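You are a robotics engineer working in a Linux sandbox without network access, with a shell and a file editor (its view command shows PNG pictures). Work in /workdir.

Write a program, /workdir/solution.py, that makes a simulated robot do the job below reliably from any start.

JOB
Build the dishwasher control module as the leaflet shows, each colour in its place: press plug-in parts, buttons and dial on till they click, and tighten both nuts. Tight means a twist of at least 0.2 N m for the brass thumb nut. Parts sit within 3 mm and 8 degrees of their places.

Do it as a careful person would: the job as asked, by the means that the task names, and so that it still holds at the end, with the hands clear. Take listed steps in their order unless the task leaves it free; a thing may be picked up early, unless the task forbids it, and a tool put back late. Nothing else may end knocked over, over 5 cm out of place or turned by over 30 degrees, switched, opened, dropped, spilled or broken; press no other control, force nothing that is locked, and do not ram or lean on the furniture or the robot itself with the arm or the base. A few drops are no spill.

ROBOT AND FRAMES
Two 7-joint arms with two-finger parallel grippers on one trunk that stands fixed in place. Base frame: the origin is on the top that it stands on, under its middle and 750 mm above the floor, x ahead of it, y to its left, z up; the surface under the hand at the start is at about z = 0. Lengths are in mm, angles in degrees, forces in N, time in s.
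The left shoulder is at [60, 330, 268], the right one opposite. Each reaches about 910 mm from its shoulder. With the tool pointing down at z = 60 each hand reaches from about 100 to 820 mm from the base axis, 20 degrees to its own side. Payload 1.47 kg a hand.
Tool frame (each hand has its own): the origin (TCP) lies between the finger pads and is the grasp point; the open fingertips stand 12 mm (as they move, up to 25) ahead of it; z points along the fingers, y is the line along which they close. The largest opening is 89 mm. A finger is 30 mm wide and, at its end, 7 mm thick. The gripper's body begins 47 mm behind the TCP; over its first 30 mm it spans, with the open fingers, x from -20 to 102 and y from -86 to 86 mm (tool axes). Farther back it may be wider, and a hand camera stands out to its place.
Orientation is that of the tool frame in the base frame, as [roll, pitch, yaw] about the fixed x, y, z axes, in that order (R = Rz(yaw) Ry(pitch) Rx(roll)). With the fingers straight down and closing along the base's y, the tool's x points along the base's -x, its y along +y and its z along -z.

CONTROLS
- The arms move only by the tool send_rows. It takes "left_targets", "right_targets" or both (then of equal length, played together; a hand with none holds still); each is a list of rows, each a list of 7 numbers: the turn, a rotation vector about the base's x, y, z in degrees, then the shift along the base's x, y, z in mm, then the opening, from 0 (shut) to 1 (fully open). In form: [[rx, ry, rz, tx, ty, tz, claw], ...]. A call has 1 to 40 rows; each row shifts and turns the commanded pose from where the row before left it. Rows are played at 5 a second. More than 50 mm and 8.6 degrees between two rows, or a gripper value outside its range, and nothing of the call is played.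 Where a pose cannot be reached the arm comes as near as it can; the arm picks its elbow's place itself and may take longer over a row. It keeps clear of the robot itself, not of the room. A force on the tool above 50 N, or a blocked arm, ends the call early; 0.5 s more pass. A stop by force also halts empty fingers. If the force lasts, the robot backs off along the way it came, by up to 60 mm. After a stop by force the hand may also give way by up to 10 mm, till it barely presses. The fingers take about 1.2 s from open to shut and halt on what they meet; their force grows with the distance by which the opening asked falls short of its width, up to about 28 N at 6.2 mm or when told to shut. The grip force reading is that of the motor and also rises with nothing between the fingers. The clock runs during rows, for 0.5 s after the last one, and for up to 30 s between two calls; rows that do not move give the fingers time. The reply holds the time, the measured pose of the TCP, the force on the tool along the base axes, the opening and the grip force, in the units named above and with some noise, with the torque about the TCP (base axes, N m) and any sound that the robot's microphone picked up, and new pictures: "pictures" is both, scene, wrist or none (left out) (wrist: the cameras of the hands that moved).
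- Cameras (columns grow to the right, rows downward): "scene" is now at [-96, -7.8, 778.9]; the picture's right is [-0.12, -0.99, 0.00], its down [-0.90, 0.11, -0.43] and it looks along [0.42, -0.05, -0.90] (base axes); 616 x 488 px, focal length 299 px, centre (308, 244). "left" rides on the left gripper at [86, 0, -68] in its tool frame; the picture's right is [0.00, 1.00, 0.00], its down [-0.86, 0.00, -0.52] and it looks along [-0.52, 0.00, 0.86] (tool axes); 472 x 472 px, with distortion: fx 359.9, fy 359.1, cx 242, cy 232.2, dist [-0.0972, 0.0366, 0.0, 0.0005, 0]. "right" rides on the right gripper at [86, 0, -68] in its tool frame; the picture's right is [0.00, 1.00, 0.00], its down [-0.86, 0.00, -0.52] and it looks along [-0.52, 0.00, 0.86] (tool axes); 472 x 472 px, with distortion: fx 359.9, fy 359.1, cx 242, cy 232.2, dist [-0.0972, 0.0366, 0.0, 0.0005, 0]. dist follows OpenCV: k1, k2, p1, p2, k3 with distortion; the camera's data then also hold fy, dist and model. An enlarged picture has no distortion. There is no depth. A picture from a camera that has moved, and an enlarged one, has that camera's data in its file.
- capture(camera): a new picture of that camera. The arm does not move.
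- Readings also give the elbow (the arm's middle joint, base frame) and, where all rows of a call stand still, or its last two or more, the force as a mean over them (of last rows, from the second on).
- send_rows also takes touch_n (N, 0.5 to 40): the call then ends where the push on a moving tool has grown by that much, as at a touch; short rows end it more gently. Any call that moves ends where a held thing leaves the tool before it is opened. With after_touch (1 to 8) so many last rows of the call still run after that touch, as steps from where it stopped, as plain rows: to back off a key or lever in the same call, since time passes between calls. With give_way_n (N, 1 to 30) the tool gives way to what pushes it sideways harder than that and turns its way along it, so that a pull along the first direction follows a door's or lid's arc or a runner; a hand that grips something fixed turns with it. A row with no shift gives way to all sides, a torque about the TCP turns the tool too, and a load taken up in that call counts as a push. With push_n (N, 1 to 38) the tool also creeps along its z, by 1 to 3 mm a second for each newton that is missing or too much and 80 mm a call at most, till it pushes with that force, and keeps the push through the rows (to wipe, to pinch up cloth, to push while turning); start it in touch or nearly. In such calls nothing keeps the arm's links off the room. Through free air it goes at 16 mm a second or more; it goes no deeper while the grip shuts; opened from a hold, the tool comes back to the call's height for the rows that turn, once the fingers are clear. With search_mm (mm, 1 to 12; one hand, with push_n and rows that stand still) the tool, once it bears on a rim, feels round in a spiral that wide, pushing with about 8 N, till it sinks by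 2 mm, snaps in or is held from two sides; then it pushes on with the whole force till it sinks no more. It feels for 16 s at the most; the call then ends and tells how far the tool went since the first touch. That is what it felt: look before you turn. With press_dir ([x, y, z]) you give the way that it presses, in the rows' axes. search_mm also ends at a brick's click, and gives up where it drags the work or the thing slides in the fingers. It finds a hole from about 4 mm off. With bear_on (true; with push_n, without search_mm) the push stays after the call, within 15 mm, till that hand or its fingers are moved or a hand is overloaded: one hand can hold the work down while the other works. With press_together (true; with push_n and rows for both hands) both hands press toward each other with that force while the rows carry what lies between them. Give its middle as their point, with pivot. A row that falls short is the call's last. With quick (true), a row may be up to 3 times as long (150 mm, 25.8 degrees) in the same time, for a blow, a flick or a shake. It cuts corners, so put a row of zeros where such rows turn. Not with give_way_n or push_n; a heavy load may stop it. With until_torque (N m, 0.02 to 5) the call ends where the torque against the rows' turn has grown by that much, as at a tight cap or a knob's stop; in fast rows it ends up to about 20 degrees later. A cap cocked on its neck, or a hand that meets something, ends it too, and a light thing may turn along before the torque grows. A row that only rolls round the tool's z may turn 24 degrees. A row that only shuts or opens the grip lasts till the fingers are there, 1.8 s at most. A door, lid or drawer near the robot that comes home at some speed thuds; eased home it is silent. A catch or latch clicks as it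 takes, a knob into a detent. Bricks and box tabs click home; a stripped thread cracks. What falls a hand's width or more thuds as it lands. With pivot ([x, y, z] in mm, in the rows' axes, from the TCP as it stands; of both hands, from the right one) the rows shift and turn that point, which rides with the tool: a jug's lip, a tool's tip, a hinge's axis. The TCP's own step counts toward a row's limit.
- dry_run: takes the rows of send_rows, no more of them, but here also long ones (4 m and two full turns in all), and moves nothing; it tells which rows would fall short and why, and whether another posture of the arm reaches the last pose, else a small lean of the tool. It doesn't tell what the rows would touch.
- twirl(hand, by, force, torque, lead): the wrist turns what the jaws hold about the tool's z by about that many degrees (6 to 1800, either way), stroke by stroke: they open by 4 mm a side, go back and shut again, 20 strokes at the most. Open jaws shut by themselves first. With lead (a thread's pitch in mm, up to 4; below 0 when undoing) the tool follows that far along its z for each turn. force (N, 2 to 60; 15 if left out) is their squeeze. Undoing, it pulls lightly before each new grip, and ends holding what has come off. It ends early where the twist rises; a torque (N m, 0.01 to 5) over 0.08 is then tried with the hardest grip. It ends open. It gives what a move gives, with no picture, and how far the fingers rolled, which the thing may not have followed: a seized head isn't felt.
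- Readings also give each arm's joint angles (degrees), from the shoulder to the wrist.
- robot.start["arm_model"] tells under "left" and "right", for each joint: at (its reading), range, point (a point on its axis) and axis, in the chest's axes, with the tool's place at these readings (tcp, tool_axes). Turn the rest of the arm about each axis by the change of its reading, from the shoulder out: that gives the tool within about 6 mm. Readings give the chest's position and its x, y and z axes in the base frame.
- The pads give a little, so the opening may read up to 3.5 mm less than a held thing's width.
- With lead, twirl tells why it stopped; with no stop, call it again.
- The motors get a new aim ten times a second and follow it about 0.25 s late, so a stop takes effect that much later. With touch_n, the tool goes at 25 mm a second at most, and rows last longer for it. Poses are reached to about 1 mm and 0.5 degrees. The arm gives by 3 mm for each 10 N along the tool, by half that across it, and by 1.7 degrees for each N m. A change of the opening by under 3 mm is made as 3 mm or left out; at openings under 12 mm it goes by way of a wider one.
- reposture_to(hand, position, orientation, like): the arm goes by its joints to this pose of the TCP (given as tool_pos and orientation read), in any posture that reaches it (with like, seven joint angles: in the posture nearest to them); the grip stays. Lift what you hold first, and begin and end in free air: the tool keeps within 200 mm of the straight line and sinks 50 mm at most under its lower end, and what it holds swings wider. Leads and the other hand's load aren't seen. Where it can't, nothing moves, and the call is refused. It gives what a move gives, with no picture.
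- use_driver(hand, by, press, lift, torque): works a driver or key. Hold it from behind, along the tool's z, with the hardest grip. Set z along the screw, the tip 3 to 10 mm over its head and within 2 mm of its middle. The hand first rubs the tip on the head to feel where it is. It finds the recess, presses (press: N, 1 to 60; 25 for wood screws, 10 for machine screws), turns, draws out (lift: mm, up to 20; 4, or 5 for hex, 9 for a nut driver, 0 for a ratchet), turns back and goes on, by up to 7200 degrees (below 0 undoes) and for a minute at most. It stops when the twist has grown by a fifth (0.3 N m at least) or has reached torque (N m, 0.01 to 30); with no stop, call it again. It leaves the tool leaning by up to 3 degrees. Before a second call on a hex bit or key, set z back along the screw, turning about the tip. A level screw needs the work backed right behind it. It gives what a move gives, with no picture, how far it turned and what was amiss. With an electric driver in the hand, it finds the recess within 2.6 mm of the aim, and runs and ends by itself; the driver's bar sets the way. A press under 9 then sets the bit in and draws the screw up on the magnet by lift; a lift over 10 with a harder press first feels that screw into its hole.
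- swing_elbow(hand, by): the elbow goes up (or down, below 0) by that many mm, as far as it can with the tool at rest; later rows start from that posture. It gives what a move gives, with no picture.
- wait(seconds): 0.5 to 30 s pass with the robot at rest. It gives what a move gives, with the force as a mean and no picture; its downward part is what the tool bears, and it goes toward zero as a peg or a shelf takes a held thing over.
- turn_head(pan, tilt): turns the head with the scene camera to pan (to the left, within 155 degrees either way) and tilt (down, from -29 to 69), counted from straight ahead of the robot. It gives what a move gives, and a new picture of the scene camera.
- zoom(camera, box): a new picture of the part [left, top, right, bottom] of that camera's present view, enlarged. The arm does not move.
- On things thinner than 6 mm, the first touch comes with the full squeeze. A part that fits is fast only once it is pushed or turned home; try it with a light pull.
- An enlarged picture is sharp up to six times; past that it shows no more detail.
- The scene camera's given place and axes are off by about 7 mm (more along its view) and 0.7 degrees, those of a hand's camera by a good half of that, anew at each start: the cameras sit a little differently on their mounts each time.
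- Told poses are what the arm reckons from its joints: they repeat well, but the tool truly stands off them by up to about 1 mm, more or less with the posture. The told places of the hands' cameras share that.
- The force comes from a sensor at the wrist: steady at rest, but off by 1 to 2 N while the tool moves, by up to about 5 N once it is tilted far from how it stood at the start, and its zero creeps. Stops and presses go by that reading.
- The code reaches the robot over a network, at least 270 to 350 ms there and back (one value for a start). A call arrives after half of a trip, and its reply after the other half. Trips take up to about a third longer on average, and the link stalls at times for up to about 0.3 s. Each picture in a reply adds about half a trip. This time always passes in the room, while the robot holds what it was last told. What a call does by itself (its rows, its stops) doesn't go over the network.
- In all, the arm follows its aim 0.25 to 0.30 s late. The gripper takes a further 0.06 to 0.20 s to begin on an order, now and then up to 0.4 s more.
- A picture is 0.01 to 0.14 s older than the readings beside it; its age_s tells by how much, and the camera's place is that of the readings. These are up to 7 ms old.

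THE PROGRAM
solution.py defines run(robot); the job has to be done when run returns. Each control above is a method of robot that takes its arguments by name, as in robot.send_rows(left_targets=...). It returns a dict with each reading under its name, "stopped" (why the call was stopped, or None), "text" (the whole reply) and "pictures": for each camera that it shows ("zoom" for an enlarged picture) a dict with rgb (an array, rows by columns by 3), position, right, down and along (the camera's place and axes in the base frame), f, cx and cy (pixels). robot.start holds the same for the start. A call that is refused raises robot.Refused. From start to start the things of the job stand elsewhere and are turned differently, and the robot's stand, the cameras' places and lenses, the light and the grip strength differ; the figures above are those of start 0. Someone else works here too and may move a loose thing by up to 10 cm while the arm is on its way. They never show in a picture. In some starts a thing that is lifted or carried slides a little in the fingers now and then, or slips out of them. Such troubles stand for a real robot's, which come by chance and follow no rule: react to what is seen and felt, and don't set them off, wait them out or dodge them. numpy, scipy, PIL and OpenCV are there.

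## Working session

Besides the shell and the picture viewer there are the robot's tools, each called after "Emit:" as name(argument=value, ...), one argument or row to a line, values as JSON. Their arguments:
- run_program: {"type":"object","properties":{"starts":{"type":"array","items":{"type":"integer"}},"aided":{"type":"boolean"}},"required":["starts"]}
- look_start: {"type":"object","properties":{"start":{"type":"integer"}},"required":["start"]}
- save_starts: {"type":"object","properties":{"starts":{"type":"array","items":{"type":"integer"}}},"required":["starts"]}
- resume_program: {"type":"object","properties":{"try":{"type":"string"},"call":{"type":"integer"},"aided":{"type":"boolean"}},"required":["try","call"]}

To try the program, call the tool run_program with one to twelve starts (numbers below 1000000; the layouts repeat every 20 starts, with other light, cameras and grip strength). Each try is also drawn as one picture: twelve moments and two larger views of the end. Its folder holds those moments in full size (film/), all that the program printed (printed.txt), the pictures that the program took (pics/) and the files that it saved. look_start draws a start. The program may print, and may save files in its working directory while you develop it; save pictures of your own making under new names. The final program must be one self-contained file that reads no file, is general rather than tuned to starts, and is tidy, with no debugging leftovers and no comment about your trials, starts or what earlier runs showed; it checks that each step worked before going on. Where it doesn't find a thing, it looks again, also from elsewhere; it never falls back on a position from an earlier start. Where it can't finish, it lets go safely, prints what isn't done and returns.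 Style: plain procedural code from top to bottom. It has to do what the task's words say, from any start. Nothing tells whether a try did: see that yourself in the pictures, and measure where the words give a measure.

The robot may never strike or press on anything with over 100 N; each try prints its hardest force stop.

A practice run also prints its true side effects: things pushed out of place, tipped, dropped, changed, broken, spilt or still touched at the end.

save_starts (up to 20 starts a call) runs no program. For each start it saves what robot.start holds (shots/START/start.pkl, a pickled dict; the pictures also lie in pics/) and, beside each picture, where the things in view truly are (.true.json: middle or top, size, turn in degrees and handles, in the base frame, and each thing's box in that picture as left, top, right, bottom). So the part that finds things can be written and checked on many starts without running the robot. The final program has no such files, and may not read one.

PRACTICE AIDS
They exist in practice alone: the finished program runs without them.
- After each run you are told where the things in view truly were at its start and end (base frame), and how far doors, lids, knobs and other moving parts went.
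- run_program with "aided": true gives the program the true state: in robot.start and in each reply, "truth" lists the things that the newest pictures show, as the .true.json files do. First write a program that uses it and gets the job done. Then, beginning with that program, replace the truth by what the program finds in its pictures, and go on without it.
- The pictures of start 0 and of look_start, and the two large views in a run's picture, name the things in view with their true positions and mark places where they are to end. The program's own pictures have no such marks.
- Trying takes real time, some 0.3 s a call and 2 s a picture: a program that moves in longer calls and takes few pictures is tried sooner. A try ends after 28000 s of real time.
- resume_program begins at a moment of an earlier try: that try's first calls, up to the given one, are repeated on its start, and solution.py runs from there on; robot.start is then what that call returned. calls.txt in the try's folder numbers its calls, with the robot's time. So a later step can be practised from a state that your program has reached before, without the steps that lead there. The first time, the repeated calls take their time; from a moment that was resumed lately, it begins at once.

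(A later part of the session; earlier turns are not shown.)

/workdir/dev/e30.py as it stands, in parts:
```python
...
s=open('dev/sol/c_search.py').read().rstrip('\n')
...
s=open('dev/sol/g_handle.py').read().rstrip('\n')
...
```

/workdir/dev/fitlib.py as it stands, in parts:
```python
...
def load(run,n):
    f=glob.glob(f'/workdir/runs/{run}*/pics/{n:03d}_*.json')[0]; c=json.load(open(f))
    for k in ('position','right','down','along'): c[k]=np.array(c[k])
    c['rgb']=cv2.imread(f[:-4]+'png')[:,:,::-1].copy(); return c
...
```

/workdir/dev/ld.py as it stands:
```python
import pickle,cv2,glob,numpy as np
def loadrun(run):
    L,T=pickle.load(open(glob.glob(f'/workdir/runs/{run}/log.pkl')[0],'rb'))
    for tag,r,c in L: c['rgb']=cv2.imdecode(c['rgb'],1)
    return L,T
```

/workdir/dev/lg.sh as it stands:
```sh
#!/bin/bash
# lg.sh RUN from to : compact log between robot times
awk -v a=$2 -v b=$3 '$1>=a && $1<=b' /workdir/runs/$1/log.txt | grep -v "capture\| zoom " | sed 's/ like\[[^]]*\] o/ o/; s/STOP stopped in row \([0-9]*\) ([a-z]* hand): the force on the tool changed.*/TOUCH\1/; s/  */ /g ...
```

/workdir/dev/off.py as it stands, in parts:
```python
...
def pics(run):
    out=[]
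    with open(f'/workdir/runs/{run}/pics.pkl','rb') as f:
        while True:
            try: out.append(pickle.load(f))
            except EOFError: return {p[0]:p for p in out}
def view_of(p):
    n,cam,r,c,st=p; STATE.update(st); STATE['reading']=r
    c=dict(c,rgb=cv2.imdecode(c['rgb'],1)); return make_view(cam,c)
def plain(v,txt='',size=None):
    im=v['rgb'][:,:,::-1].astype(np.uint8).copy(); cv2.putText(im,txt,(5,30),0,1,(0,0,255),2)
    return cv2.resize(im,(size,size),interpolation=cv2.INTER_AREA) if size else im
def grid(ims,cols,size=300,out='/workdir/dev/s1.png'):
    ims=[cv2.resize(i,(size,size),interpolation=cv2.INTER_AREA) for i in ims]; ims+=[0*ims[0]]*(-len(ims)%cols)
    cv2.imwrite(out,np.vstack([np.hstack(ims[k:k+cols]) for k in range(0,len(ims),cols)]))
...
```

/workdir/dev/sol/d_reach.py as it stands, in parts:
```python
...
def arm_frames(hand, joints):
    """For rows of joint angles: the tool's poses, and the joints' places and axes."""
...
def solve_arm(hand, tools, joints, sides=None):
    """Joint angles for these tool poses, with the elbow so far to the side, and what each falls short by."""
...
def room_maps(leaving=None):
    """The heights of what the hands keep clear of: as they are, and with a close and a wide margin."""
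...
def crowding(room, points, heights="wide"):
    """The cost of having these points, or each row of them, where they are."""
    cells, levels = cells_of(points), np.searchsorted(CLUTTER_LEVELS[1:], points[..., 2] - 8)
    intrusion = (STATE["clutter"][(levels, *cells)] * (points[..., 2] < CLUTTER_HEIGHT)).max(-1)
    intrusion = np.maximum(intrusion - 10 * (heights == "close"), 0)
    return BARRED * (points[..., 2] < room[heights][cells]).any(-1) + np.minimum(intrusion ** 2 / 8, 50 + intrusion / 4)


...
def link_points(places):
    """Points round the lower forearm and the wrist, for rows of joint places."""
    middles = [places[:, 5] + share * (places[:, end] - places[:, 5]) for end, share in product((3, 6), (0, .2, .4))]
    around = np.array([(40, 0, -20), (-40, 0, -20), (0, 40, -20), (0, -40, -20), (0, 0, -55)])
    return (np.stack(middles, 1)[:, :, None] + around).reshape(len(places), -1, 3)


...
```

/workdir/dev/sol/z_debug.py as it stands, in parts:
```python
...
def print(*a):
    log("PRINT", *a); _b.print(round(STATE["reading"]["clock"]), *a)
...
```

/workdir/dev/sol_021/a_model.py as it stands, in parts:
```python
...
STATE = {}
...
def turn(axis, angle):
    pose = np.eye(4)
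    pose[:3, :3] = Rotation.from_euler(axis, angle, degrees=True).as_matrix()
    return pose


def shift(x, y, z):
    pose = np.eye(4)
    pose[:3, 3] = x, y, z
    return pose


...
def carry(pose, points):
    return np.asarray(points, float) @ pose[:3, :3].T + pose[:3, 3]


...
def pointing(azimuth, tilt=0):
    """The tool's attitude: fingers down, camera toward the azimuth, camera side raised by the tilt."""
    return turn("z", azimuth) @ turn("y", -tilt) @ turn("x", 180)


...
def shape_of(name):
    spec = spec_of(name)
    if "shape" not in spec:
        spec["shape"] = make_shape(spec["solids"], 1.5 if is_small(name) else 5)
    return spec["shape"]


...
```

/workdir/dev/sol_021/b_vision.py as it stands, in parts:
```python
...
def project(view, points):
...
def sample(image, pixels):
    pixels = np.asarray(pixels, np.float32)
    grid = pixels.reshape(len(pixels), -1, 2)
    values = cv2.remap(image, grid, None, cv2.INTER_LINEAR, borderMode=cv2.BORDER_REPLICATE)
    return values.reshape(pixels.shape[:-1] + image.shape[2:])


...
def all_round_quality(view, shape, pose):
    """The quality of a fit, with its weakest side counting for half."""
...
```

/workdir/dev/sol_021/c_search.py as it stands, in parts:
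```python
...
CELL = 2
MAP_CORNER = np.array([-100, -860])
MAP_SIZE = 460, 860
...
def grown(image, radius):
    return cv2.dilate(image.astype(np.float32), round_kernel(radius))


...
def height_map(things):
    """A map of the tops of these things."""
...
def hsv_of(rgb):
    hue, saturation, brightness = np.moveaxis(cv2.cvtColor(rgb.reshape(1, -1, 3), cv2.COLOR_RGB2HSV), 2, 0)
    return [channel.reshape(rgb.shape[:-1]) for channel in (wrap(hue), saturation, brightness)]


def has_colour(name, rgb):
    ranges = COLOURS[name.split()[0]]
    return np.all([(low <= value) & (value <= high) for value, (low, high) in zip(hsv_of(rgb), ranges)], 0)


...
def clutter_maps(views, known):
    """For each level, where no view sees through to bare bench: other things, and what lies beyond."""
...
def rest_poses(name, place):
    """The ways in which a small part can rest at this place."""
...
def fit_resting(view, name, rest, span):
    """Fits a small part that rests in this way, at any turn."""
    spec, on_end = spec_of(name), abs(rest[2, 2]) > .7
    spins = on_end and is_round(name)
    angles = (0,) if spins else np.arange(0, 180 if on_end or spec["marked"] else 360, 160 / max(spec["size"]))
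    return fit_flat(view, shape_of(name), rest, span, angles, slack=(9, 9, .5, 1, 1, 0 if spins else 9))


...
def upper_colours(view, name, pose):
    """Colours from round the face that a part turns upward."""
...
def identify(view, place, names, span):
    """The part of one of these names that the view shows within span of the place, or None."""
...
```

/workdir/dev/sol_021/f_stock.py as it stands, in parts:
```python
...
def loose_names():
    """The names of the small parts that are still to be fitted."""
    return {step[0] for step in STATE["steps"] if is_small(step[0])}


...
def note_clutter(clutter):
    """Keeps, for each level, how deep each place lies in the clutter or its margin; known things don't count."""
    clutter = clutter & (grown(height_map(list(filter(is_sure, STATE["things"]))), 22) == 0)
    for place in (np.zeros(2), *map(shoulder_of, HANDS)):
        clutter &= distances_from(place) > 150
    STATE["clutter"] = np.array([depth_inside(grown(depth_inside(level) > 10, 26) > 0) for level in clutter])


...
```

```bash
cd /workdir; cat > /tmp/a.py <<'E'
exec(open('/workdir/dev/off.py').read())
P=pics('022_start55'); ims=[]
for n in (210,242,273):
    v=view_of(P[n]); place=np.array([299.,303,16]); t=time.time()
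    r=identify(v,place,loose_names(),9); print(n,r and (r['name'],r['quality']))
    around = np.c_[(np.indices((17, 17)).reshape(2, -1).T - 8) * 1.5 + place[:2], np.full(289, 15)]
    colours = sample(v["rgb"], project(v, around)); print(has_colour('relay',colours).sum())
    for rest in rest_poses('relay',place):
        q,pose=fit_resting(v,'relay',rest,9); c=upper_colours(v,'relay',pose)
        print('  ',round(q,2),round(all_round_quality(v,shape_of('relay'),pose),2),pose[:3,3],has_colour('relay',c).mean().round(2),[np.median(x).round(2) for x in hsv_of(c)])
    ims.append(plain(v,str(n)))
ims.append(plain(view_of(P[max(k for k in P if k<241)]),'survey'))
grid(ims,4,330)
E
OMP_NUM_THREADS=1 python3 /tmp/a.py; cat dev/sol/b_vision.py | sed -n 1,120p
```

```text
210 None
111
   0.64 0.58 [301.57 302.64  18.76] 0.42 [np.float32(30.55), np.float32(0.44), np.float32(254.27)]
   0.86 0.82 [300.26 303.7   15.76] 0.08 [np.float32(30.86), np.float32(0.42), np.float32(254.47)]
   0.55 0.36 [301.83 300.59  17.79] 0.25 [np.float32(30.86), np.float32(0.42), np.float32(254.07)]
242 None
170
   0.62 0.51 [301.53 302.49  18.69] 0.53 [np.float32(27.43), np.float32(0.45), np.float32(236.82)]
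   0.82 0.76 [300.1  303.3   15.71] 0.47 [np.float32(27.81), np.float32(0.44), np.float32(236.36)]
   0.56 0.37 [301.79 300.21  17.78] 0.42 [np.float32(27.92), np.float32(0.45), np.float32(236.98)]
273 None
144
   0.67 0.61 [301.54 302.59  18.75] 0.58 [np.float32(28.7), np.float32(0.46), np.float32(254.11)]
   0.85 0.79 [300.03 303.33  15.72] 0.47 [np.float32(29.12), np.float32(0.44), np.float32(254.25)]
   0.55 0.39 [301.83 300.47  17.81] 0.36 [np.float32(28.96), np.float32(0.44), np.float32(254.34)]
# ---------------------------------------------------------------------------------------------
# Pictures, and fitting shapes to them
# ---------------------------------------------------------------------------------------------

def tool_pose(hand):
    reading = STATE["reading"]
    return shift(*reading[hand + "_tool_pos"]) @ turn("xyz", reading[hand + "_orientation"])


def opening_of(hand):
    return STATE["reading"][hand + "_opening"]


def make_view(hand, picture):
    """A picture with its camera, the hand that took it, and the slopes of its colours."""
    told = shift(*picture["position"])
    axes = np.column_stack([picture["right"], picture["down"], picture["along"]])
    told[:3, :3] = Rotation.from_matrix(axes).as_matrix()
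    rgb = np.asarray(picture["rgb"], np.float32)
    smooth = cv2.GaussianBlur(16 * np.sqrt(rgb), (0, 0), .7 if "dist" in picture else 1.3)
    slope_u = cv2.Sobel(smooth, cv2.CV_32F, 1, 0, scale=1 / 8)
    slope_v = cv2.Sobel(smooth, cv2.CV_32F, 0, 1, scale=1 / 8)
    grain = np.percentile(np.sqrt((slope_u ** 2 + slope_v ** 2).sum(2)), 30)
    return dict(hand=hand, told=told, tool=tool_pose(hand), opening=opening_of(hand), screens=[], rgb=rgb,
                focal=np.array([picture["f"], picture.get("fy", picture["f"])]),
                centre=np.array([picture["cx"], picture["cy"]]) - .5,
                dist=np.array(picture.get("dist", np.zeros(5)), float),
                slope_u=slope_u, slope_v=slope_v, faint=.5 + 2.5 * grain, maps={})


def eye_of(view):
    return view["told"] @ STATE["mount"][view["hand"]]


def project(view, points):
    eye = eye_of(view)
    local = (np.asarray(points, float) - eye[:3, 3]) @ eye[:3, :3]
    flat = np.clip(local[..., :2] / np.maximum(local[..., 2:], 1), -2, 2)
    square = (flat ** 2).sum(-1, keepdims=True)
    stretch = 1 + view["dist"][0] * square + view["dist"][1] * square ** 2
    return view["centre"] + view["focal"] * flat * stretch


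def on_level(view, pixel, z):
    """The point at height z that this pixel shows."""
    eye = eye_of(view)
    bent = (np.asarray(pixel, float) - view["centre"]) / view["focal"]
    flat = bent
    for _ in range(5):
        square = flat @ flat
        flat = bent / (1 + view["dist"][0] * square + view["dist"][1] * square ** 2)
    ray = eye[:3, :3] @ np.r_[flat, 1]
    return eye[:3, 3] + ray * (z - eye[2, 3]) / ray[2]


def pixels_per_mm(view, point):
    eye = eye_of(view)
    return view["focal"][0] / max((point - eye[:3, 3]) @ eye[:3, 2], 50)


def sample(image, pixels):
    pixels = np.asarray(pixels, np.float32)
    grid = pixels.reshape(len(pixels), -1, 2)
    values = cv2.remap(image, grid, None, cv2.INTER_LINEAR, borderMode=cv2.BORDER_REPLICATE)
    return values.reshape(pixels.shape[:-1] + image.shape[2:])


def in_sight(view, points, border=3):
    """Which of the points lie in the picture and not behind the gripper."""
    pixels = project(view, points)
    inside = ((pixels > border) & (pixels < len(view["rgb"]) - 1 - border)).all(1)
    half, tip = view["opening"] / 2, tip_length(view["opening"])
    gripper = [box(0, 0, 56, 190, -100, -45), *view["screens"]]
    for side in (-1, 1):
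        gripper += [box(0, side * (half + 6.5), 31, 12, -20, tip + 1),
                    box(0, side * (half + 18), 40, 36, -60, tip - 34)]
    to_tool = inverse(view["tool"])
    eye = carry(to_tool, eye_of(view)[:3, 3])
    inside[inside] = ~hidden(carry(to_tool, np.asarray(points)[inside]), eye, np.array(gripper, float))
    return inside


def visible_edges(view, shape, pose):
    """The shape's edge points that the view shows, and their normals in the picture."""
    eye = carry(inverse(pose), eye_of(view)[:3, 3])
    points, tangents = [shape["points"]], [shape["tangents"]]
    for x, y, width, _, low, high, rounded in shape["solids"]:
        if rounded and high - low > 2 * shape["spacing"]:
            heights = np.arange(low + shape["spacing"], high - 1, shape["spacing"])
            toward = np.arctan2(eye[1] - y, eye[0] - x)
            spread = np.arccos(min(1, width / 2 / (np.hypot(eye[0] - x, eye[1] - y) + 1e-6)))
            for angle in (toward - spread, toward + spread):
                foot = x + width / 2 * np.cos(angle), y + width / 2 * np.sin(angle), 0
                points.append(np.outer(heights, (0, 0, 1)) + foot)
                tangents.append(np.tile((0, 0, 1), (len(heights), 1)))
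    points, tangents = np.vstack(points), np.vstack(tangents)
    seen = in_sight(view, carry(pose, points))
    seen[seen] = ~hidden(points[seen], eye, shape["solids"])
    points, tangents = points[seen], tangents[seen]
    along = project(view, carry(pose, points + .1 * tangents)) - project(view, carry(pose, points))
    return points, along[:, ::-1] * (-1, 1) / (np.linalg.norm(along, axis=1, keepdims=True) + 1e-9)


def edge_strength(view, across, along):
    """From 0 to 1: how clearly the colour changes across an edge rather than along it."""
    excess = np.maximum(np.sqrt((across ** 2).sum(-1)) - np.sqrt((along ** 2).sum(-1)), 0)
    return excess / (excess + view["faint"])


def edge_maps(view, blur):
    """Edge strength for eight directions, spread over so many pixels."""
    if blur not in view["maps"]:
        maps = []
        for angle in np.arange(8) * np.pi / 8:
            cos, sin = float(np.cos(angle)), float(np.sin(angle))
            strength = edge_strength(view, cos * view["slope_u"] + sin * view["slope_v"],
                                     cos * view["slope_v"] - sin * view["slope_u"])
            spread = cv2.GaussianBlur(cv2.dilate(strength, np.ones((blur, blur))), (0, 0), blur / 3)
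            maps.append(np.pad(spread[1:-1, 1:-1], 1, constant_values=.1))
        view["maps"][blur] = np.array(maps)
```

View /workdir/dev/s1.png

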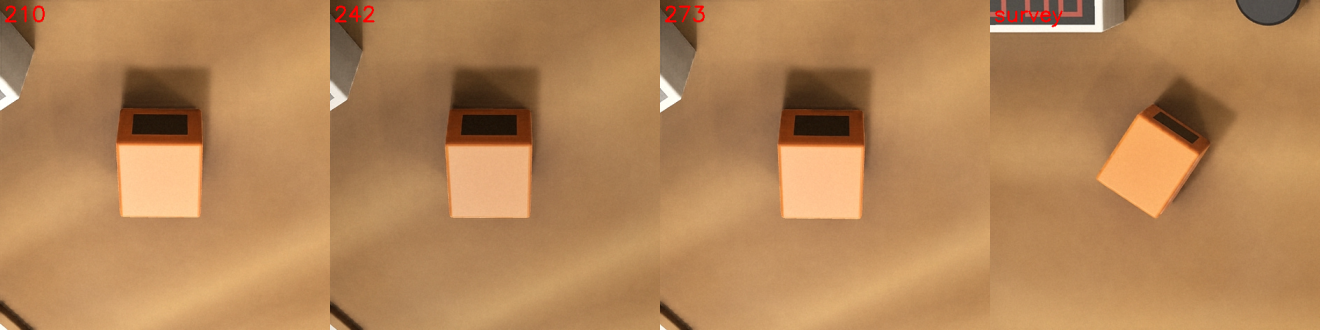

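```bash
cd /workdir; grep -h "take_stock" runs/022_start*/log.txt | sed 's/array//g; s/  */ /g' | grep -v "missing \[\] doubtful \[\]" | cut -c1-220; echo; dev/lg.sh 022_start51 1880 2200 170 | grep "PRINT\|ROUND\|identify.*q0\|take_stock\|plan_\|find_on\|EXC\| at \|draw" | cut -c1-170; echo;  grep "draw_back" runs/022_start*/log.txt | awk '$2>10' | sed 's/  */ /g' | cut -c1-100
```

```text
 317.9 take_stock missing ['white cap'] doubtful [('white cap', ([ 362. , -304.7, 6.5])), ('relay', ([199.9, 156. , 18.6])), ('buzzer', ([203.1, 13.5, 9.8])), ('relay', ([203.6, 419.2, 17.6])), ('relay', ([228.6, 419. , 
 870.0 take_stock missing [] doubtful [('white plug', ([602.3, 158.8, 7. ]))] (25.4s)
 995.6 take_stock missing [] doubtful [('white plug', ([ 258.2, -118.4, 27.3]))] (43.3s)
 235.6 take_stock missing [] doubtful [('relay', ([153.8, 311.2, 18. ]))] (86.7s)
 606.2 take_stock missing [] doubtful [('buzzer', ([654.3, 160.6, 8.5]))] (20.3s)
 2031.9 take_stock missing [] doubtful [('dial', ([ 352.3, -173.4, 97.3]))] (30.1s)
 2175.6 take_stock missing [] doubtful [('dial', ([ 359.3, -176.1, 86. ]))] (26.9s)
 212.0 take_stock missing [] doubtful [('dial', ([238.4, 135.3, 15.4]))] (82.8s)
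 201.5 take_stock missing [] doubtful [('relay', ([150.9, 106.2, 19. ]))] (71.1s)
 1768.3 take_stock missing ['fascia'] doubtful [] (17.5s)
 367.6 take_stock missing ['blue cap'] doubtful [('white plug', ([ 622.3, -175.1, 9. ])), ('dial', ([ 632.2, -177.7, 14. ])), ('display', ([ 625.1, -190.9, 10. ])), ('relay', ([200.3, 422.4, 18.5])), ('relay', ([282.6, 4

 1897.0 == ROUND (dial, 92, -42, 50.5)
 1897.0 plan_grip dial cost 1.8 right fit gap5 [ 417.4 -549.5 35.8] az180 t0.0
 1900.8 identify [ 417. -550.] -> dial q0.67 [ 416.6 -549. 18.1] yaw0.0 lean0.7
 1900.8 plan_grip dial cost 0.1 right fit gap5 [ 416.6 -549. 37.2] az180 t0.0
 1914.4 #955 send_rows EXC Setback the dial slipped out of the fingers {}
 1914.4 at [[ 416.7 -548.9 122.2] az180 t0.1] stopped in row 5 (right hand): the held thing left the tool; the commanded pose is now the measured one None
 1914.4 PRINT Setback: the dial slipped out of the fingers
 1914.4 == ROUND (dial, 92, -42, 50.5)
 2005.0 find_on_unit dial [(np.float64(0.3), [ 352.3 -173.4 97.3] yaw84.5 lean57.3)]
 2031.9 identify [ 534 -614] -> dial q0.53 [ 532.4 -613.6 9.3] yaw0.0 lean179.3
 2031.9 take_stock missing [] doubtful [(dial, array([ 352.3, -173.4, 97.3]))]
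 2031.9 plan_grip dial cost 30.3 right tip gap5 [ 528.8 -614.6 27.1] az195 t-3.0
 2040.4 identify [ 532. -614.] -> dial q0.63 [ 532.5 -612.9 10.2] yaw-0.0 lean179.8
 2040.4 plan_grip dial cost 29.3 right tip gap5 [ 529.2 -614.8 28.1] az210 t-3.0
 2054.5 plan_setting_down cost 5.3 [ 357.5 -457.1 40.3] az240 t66.0
 2069.5 #1046 send_rows EXC Setback the dial slipped out of the fingers {}
 2069.5 at [[ 358. -456.7 46.1] az240 t66.1] stopped in row 7 (right hand): the held thing left the tool; the commanded pose is now the measured one None
 2069.5 PRINT Setback: the dial slipped out of the fingers
 2069.5 == ROUND (dial, 92, -42, 50.5)
 2156.9 find_on_unit dial [(np.float64(0.27), [ 359.3 -176.1 86. ] yaw70.4 lean57.4)]
 2175.6 identify [ 378 -424] -> dial q0.58 [ 377.1 -424.8 16.9] yaw0.0 lean1.0
 2175.6 take_stock missing [] doubtful [(dial, array([ 359.3, -176.1, 86. ]))]
 2175.6 plan_grip dial cost 0.5 right fit gap5 [ 377.1 -424.8 35.9] az-15 t0.0
 2178.9 identify [ 377. -425.] -> dial q0.68 [ 376.9 -425.8 17.1] yaw-0.0 lean0.2
 2178.9 plan_grip dial cost 0.0 right fit gap5 [ 376.9 -425.8 36.3] az-15 t0.0
 2193.1 PRINT Setback: the seat of the dial cant be reached
 2193.1 == ROUND (dial, 92, -42, 50.5)
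 2193.1 plan_setting_down cost 2.7 [ 319.9 -409.9 42.6] az-30 t-0.0

runs/022_start43/log.txt: 497.3 draw_back left (0.0s)
runs/022_start43/log.txt: 523.6 draw_back left (0.0s)
runs/022_start51/log.txt: 266.8 draw_back left (0.0s)
runs/022_start51/log.txt: 360.3 draw_back left (0.0s)
runs/022_start51/log.txt: 566.3 draw_back left (0.0s)
runs/022_start53/log.txt: 1992.4 draw_back right (0.0s)
runs/022_start54/log.txt: 414.6 draw_back left (0.0s)
runs/022_start54/log.txt: 441.9 draw_back left (0.0s)
runs/022_start54/log.txt: 609.8 draw_back left (0.0s)
runs/022_start54/log.txt: 835.8 draw_back left (0.0s)
runs/022_start54/log.txt: 854.9 draw_back left (0.0s)
runs/022_start54/log.txt: 981.5 draw_back right (0.0s)
runs/022_start56/log.txt: 516.0 draw_back left (0.0s)
```

```bash
cd /workdir; cat > /tmp/a.py <<'E'
exec(open('/workdir/dev/off.py').read())
P=pics('022_start51'); ims=[]
for n,p in P.items():
    r=p[2]
    if p[1]=='right' and p[3].get('dist') is not None and r['right_tool_pos'][2]>300 and -450<r['right_tool_pos'][1]<-300 and r['right_tool_pos'][0]>370:
        v=view_of(p); ims.append(plain(v,f"{r['clock']:.0f} {np.round(r['right_tool_pos'][:2])}"))
print(len(ims)); grid(ims[:10],5,280)
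E
OMP_NUM_THREADS=1 python3 /tmp/a.py; grep -n " r \(repo\|send\)" runs/022_start51/log.txt | python3 -c "
import sys,re
for l in sys.stdin:
    m=re.search(r'\[([^]]*)\] az(\S+) t(\S+)',l); p=list(map(float,m[1].split()))
    if p[0]>390 and p[2]<300 and 'repo' in l: print(l.split(':',1)[1][:125].replace('  ',' '))
"
```

```text
5
 1000.6 #477 r repo 0 [ 431.9 -448.3 123.5] az-75 t0.0 j[-16. -6. -1. 142. -0. 44. 57.] like[-18. -6. -0. 142. -0. 
 1523.5 #752 r repo 0 [ 428.2 -501.7 260.5] az90 t-0.2 j[ -25. -13.  0. 126.  -0.  68. -115.] like[ -25. -13.  -0. 
 1562.8 #772 r repo 0 [ 424. -388.2 121.2] az120 t0.0 j[ -8. -10.  -1. 147.  -0.  43. -129.] like[ -9. -10.  -0. 
 1667.7 #825 r repo 0 [ 424.3 -328.  121.7] az105 t0.1 j[  2. -10.  -1. 147.  -0.  43. -104.] like[  0. -11.  -0. 
 1682.7 #834 r repo 0 [ 445. -495.1 226.7] az49 t15.2 j[-28. -17. -1. 138. 17. 50. -90.] like[-29. -17. -0. 138. 17. 
 1757.6 #876 r repo 0 [ 425.2 -351.7 122.4] az100 t-0.0 j[ -4. -10.  1. 147.  0.  43. -103.] like[ -3. -10.  -0.
 1767.3 #879 r repo 0 [ 411.7 -354.4 119.8] az187 t-3.2 j[ -6. -15.  1. 153.  2. 39. 167.] like[ -4. -15. -0. 152.  1.
 1900.8 #947 r repo 0 [ 417.3 -550.4 120.7] az180 t-0.2 j[-25. -0. -7. 137.  0. 44. 148.] like[-31. -0. -0. 137.  0.
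 2038.5 #1031 r repo 0 [ 529. -614.5 260.3] az195 t-3.0 j[-33. 12.  1. 97.  2. 69. 132.] like[-32. 13. -0. 97.  2
```

View /workdir/dev/s1.png

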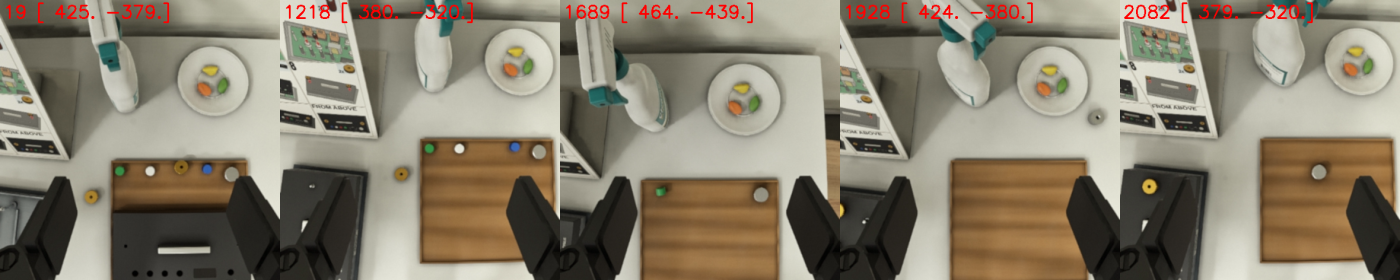

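```bash
cd /workdir; dev/lg.sh 022_start51 1676 1930 170 | grep " repo \|PRINT\|ROUND\|plan_\|send.*F" | grep -v "touch_n\|push_n" | awk '/ repo |ROUND|PRINT|plan_/{print; next} {match($0,/F\[[^]]*\]/); s=substr($0,RSTART+2,RLENGTH-3); split(s,a,","); if (a[1]^2+a[2]^2>1) print}' | cut -c1-140
```

```text
 1680.8 PRINT Setback: the green cap slipped out of the fingers
 1680.8 == ROUND (green cap, -6, -42, 50.5)
 1682.7 #834 r repo 0 [ 445. -495.1 226.7] az49 t15.2 j[-28. -17. -1. 138. 17. 50. -90.] o 0.0 
 1684.3 #835 r repo 0 [ 465.2 -660.2 329.8] az0 t35.9 j[-46. -9. -2. 121. 35. 48. -67.] o 0.0 
 1689.3 #838 r repo 0 [ 464.4 -439.3 330.2] az0 t35.9 j[-21. -36. 2. 146. 20. 37. -32.] o 88.9 
 1692.6 #840 r repo 0 [ 464.9 -219.4 330.1] az-0 t35.8 j[ 20. -36. -1. 146. -19. 37. 31.] o 88.9 
 1694.7 #842 r repo 0 [ 340.3 -219.9 320.5] az0 t28.2 j[ 31. -58. -0. 154. -16. 60. 36.] o 88.9 
 1697.8 #844 r repo 0 [ 340.6 -440.1 320. ] az0 t28.0 j[-31. -58. 0. 154. 16. 60. -36.] o 88.9 
 1700.1 #846 r repo 0 [ 339.8 -661.5 319.6] az0 t27.8 j[-58. -20. -2. 128. 27. 61. -72.] o 88.9 
 1703.2 #848 r repo 0 [ 230.2 -660.2 340.8] az-60 t0.1 j[-65. -21. 2. 119. 1. 82. -4.] o 88.9 
 1707.2 #849 l repo 0 [465.4 0.3 329.7] az0 t36.0 j[ 44. -9. 4. 121. -35. 48. 67.] o 88.9 
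 1710.3 #851 l repo 0 [465. 209.1 329.9] az-0 t35.8 j[ 21. -35. -0. 145. -20. 38. 33.] o 88.9 
 1713.3 #853 l repo 0 [465.1 439.5 329.9] az-0 t36.0 j[-20. -36. 1. 146. 20. 37. -32.] o 88.9 
 1715.6 #855 l repo 0 [340.4 439.6 319.9] az-0 t28.0 j[-31. -58. 0. 154. 16. 60. -36.] o 88.9 
 1719.5 #857 l repo 0 [340.9 210.5 319.9] az0 t27.8 j[ 34. -56. -1. 153. -18. 61. 39.] o 88.9 
 1722.1 #859 l repo 0 [339.9 -0.2 319.8] az0 t27.9 j[ 63. -20. -2. 129. -29. 61. 73.] o 88.9 
 1733.6 #861 l repo 0 [ 223.3 -153.5 243.8] az243 t14.9 j[ 69. 0. -2. 117. 14. 54. -58.] o 88.9 
 1738.3 #864 l repo 0 [ 289.2 -125.6 244.4] az-17 t15.0 j[ 67. 0. 1. 117. -14. 54. 58.] o 88.9 
 1743.4 #867 l repo 0 [340.5 0.3 320.1] az0 t27.9 j[ 60. -21. 0. 129. -28. 60. 72.] o 88.9 
 1748.7 #872 l repo 0 [285. 330.8 329.4] az33 t12.3 j[ 9. -55. 4. 144. -11. 88. 43.] o 88.9 
 1752.0 #873 l repo 0 [230.6 659.5 340.1] az60 t0.0 j[-64. -21. 1. 119. 0. 82. -3.] o 88.9 
 1753.8 #874 r repo 0 [ 340.5 -439.8 320.2] az0 t28.0 j[-31. -58. 0. 154. 16. 60. -36.] o 88.9 
 1753.8 plan_grip green cap cost 27.2 right move gap5 [ 424.5 -352.4 37.2] az99 t0.0
 1757.6 #876 r repo 0 [ 425.2 -351.7 122.4] az100 t-0.0 j[ -4. -10. 1. 147. 0. 43. -103.] o 88.9 
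 1757.6 plan_grip green cap cost 9.6 right tip gap5 [ 412. -354.3 35.1] az187 t-3.0
 1764.9 #878 r repo 0 [ 290. -354.4 120.7] az187 t-2.9 j[ -8. -47. 2. 174. 3. 50. 164.] o 88.9 
 1767.3 #879 r repo 0 [ 411.7 -354.4 119.8] az187 t-3.2 j[ -6. -15. 1. 153. 2. 39. 167.] o 88.9 
 1767.3 plan_grip green cap cost 6.0 right tip gap5 [ 413.3 -353.8 35.1] az189 t-3.0
 1781.8 plan_setting_down cost 6.9 [ 326.4 -398.9 40.1] az240 t66.0
 1785.0 #888 r repo 0 [ 369.6 -376.5 122.7] az218 t31.1 j[ 69. 4. -68. 134. -11. 73. 147.] o 18.0 
 1786.5 #889 r repo 0 [ 326.4 -399.1 125.7] az240 t66.3 j[ 80. 26. -62. 138. -23. 80. 144.] o 18.0 
 1795.1 #893 r send 1 [ 326.4 -398.5 33.7] az240 t66.2 F[-0.5, 0.9, -0.9] Tz0.13 o 28.4 
 1797.0 == ROUND (green cap, -6, -42, 50.5)
 1797.0 plan_grip green cap cost 2.0 right fit gap5 [ 320. -409.6 36.4] az195 t0.0
 1800.4 #895 r repo 0 [ 323. -404.5 120. ] az219 t30.1 j[ -2. -3. -3. 140. -13. 74. 139.] o 28.4 
 1802.0 #896 r repo 0 [ 319.9 -410. 122.1] az195 t0.0 j[-17. -31. -0. 164. -0. 47. 148.] o 28.4 
 1802.0 plan_grip green cap cost 0.2 right tip gap5 [ 313.1 -409.6 35.5] az195 t-3.0
 1815.1 plan_setting_down cost 7.0 [ 333.8 -432. 40.3] az210 t66.0
 1818.2 #905 r repo 0 [ 334.6 -432. 125.7] az210 t66.2 j[ 48. 34. -50. 121. -11. 93. 145.] o 17.6 
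 1828.6 == ROUND (green cap, -6, -42, 50.5)
 1828.6 plan_grip green cap cost 2.1 right tip gap5 [ 309.7 -444.9 35.2] az207 t-3.0
 1830.8 #911 r repo 0 [ 321.3 -438.7 119.6] az208 t26.2 j[ 41. 1. -59. 135. -5. 76. 131.] o 27.3 
 1833.2 #912 r repo 0 [ 309.5 -445.3 120.2] az207 t-3.2 j[-27. -32. 1. 166. 4. 45. 124.] o 27.3 
 1833.2 plan_grip green cap cost 0.1 right tip gap5 [ 319. -438.9 35.1] az210 t-3.0
 1846.3 plan_setting_down cost 7.0 [ 334.1 -431.9 40. ] az210 t66.0
 1849.8 #921 r repo 0 [ 334.2 -432.3 125.3] az210 t66.1 j[ 48. 34. -50. 121. -11. 92. 146.] o 18.0 
 1860.5 == ROUND (green cap, -6, -42, 50.5)
 1860.5 plan_grip green cap cost 2.1 right tip gap5 [ 310. -444.4 35.2] az204 t-3.0
 1862.7 #927 r repo 0 [ 321.9 -438.8 118.6] az207 t26.5 j[ 42. 1. -59. 136. -5. 76. 132.] o 27.5 
 1865.1 #928 r repo 0 [ 310.4 -444.5 120.1] az204 t-3.1 j[-27. -32. 1. 166. 4. 45. 127.] o 27.5 
 1865.1 plan_grip green cap cost 0.1 right fit gap5 [ 322.2 -437.3 36.4] az210 t0.0
 1880.9 #937 r repo 0 [ 233.7 -153.1 164.2] az-6 t0.4 j[ 46. -44. 0. 164. -0. 60. 51.] o 17.6 
 1897.0 == ROUND (dial, 92, -42, 50.5)
 1897.0 plan_grip dial cost 1.8 right fit gap5 [ 417.4 -549.5 35.8] az180 t0.0
 1900.8 #947 r repo 0 [ 417.3 -550.4 120.7] az180 t-0.2 j[-25. -0. -7. 137. 0. 44. 148.] o 23.5 
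 1900.8 plan_grip dial cost 0.1 right fit gap5 [ 416.6 -549. 37.2] az180 t0.0
 1914.4 PRINT Setback: the dial slipped out of the fingers
 1914.4 == ROUND (dial, 92, -42, 50.5)
 1922.2 #957 r repo 0 [ 424.7 -600.2 329.3] az-0 t35.9 j[-47. -24. 1. 134. 35. 48. -65.] o 0.0 
 1927.5 #960 r repo 0 [ 424.4 -380.2 329.3] az0 t35.9 j[-11. -49. 0. 154. 10. 40. -16.] o 88.9 
```

```bash
cd /workdir; cat > /tmp/cl.py <<'E'
exec(open('/workdir/dev/off.py').read())
def surveys(P):
    out=[];cur=[]
    for n,p in P.items():
        r=p[2]; h=p[1]
        if p[3].get('dist') is not None and r[h+'_tool_pos'][2]>300 and not p[4]['load']:
            cur.append(n)
            if len(cur)==12: out.append(cur); cur=[]
    return out
def robot_model(s):
    d=pickle.load(open(f'/workdir/shots/{s%20}/start.pkl','rb'))
    chest=shift(*d['chest position']); chest[:3,:3]=np.transpose(d['chest axes']); STATE.update(arms=d['arm_model'],chest=chest)
def clutter_of(P,ns):
    vs=[view_of(P[n]) for n in ns]
    later=[n for n in P if n>ns[-1] and P[n][4]['calibrated'] and P[n][4]['trays']]
    st=P[later[0]][4]; STATE.update(st)
    covered = height_map(STATE["things"] + STATE["trays"] + [dict(name="unit", pose=STATE["unit"])])
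    cl=clutter_maps(vs, grown(covered, 16) > 0); note_clutter(cl)
    return vs,cl,covered
def mapim(cl,covered):
    im=np.zeros((*MAP_SIZE,3),np.uint8); im[covered>0]=(60,60,60)
    for k in range(3): im[...,k]=np.maximum(im[...,k],np.where(cl[k],255,np.where(STATE['clutter'][k]>0,90,0)))
    return im
def px(p): return tuple(((np.array(p[:2])-MAP_CORNER)/CELL)[::-1].astype(int))
E
cat > /tmp/a.py <<'E'
exec(open('/tmp/cl.py').read())
robot_model(51); P=pics('022_start51'); S=surveys(P); print([round(P[s[0]][2]['clock']) for s in S]); ims=[]
for ns in S[:4]:
    vs,cl,cov=clutter_of(P,ns); im=mapim(cl,cov)
    T=shift(333.8,-432,40.3)@pointing(210,66); j=solve_arm('right',T[None],np.array([[48,34,-50,121,-11,93,145.]]))[0]
    pl=arm_frames('right',j)[1]; L=link_points(pl)[0]
    for p in L: cv2.circle(im,px(p),2,(0,255,255),-1)
    for p in pl[0]: cv2.circle(im,px(p),4,(0,0,255),1)
    B=carry(shift(594,-332,0)@turn('z',12),[(55,29,0),(55,-29,0),(-55,-29,0),(-55,29,0)]); cv2.polylines(im,[np.array([px(p) for p in B])],True,(255,0,255))
    print(crowding(room_maps(),L)); ims.append(im[140:420,60:560][::-1,::-1])
print(pl[0].round())
cv2.imwrite('/workdir/dev/s1.png',np.vstack([np.hstack(ims[:2]),np.hstack(ims[2:4])]))
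E
OMP_NUM_THREADS=1 python3 /tmp/a.py
```

```text
[17, 1215, 1687, 1925, 2079]
0.0
0.0
0.0
0.0
[[  60. -330.  268.]
 [  60. -330.  268.]
 [ 217. -209.  484.]
 [ 261. -215.  456.]
 [ 487. -299.  201.]
 [ 487. -299.  201.]
 [ 452. -364.  101.]]
```

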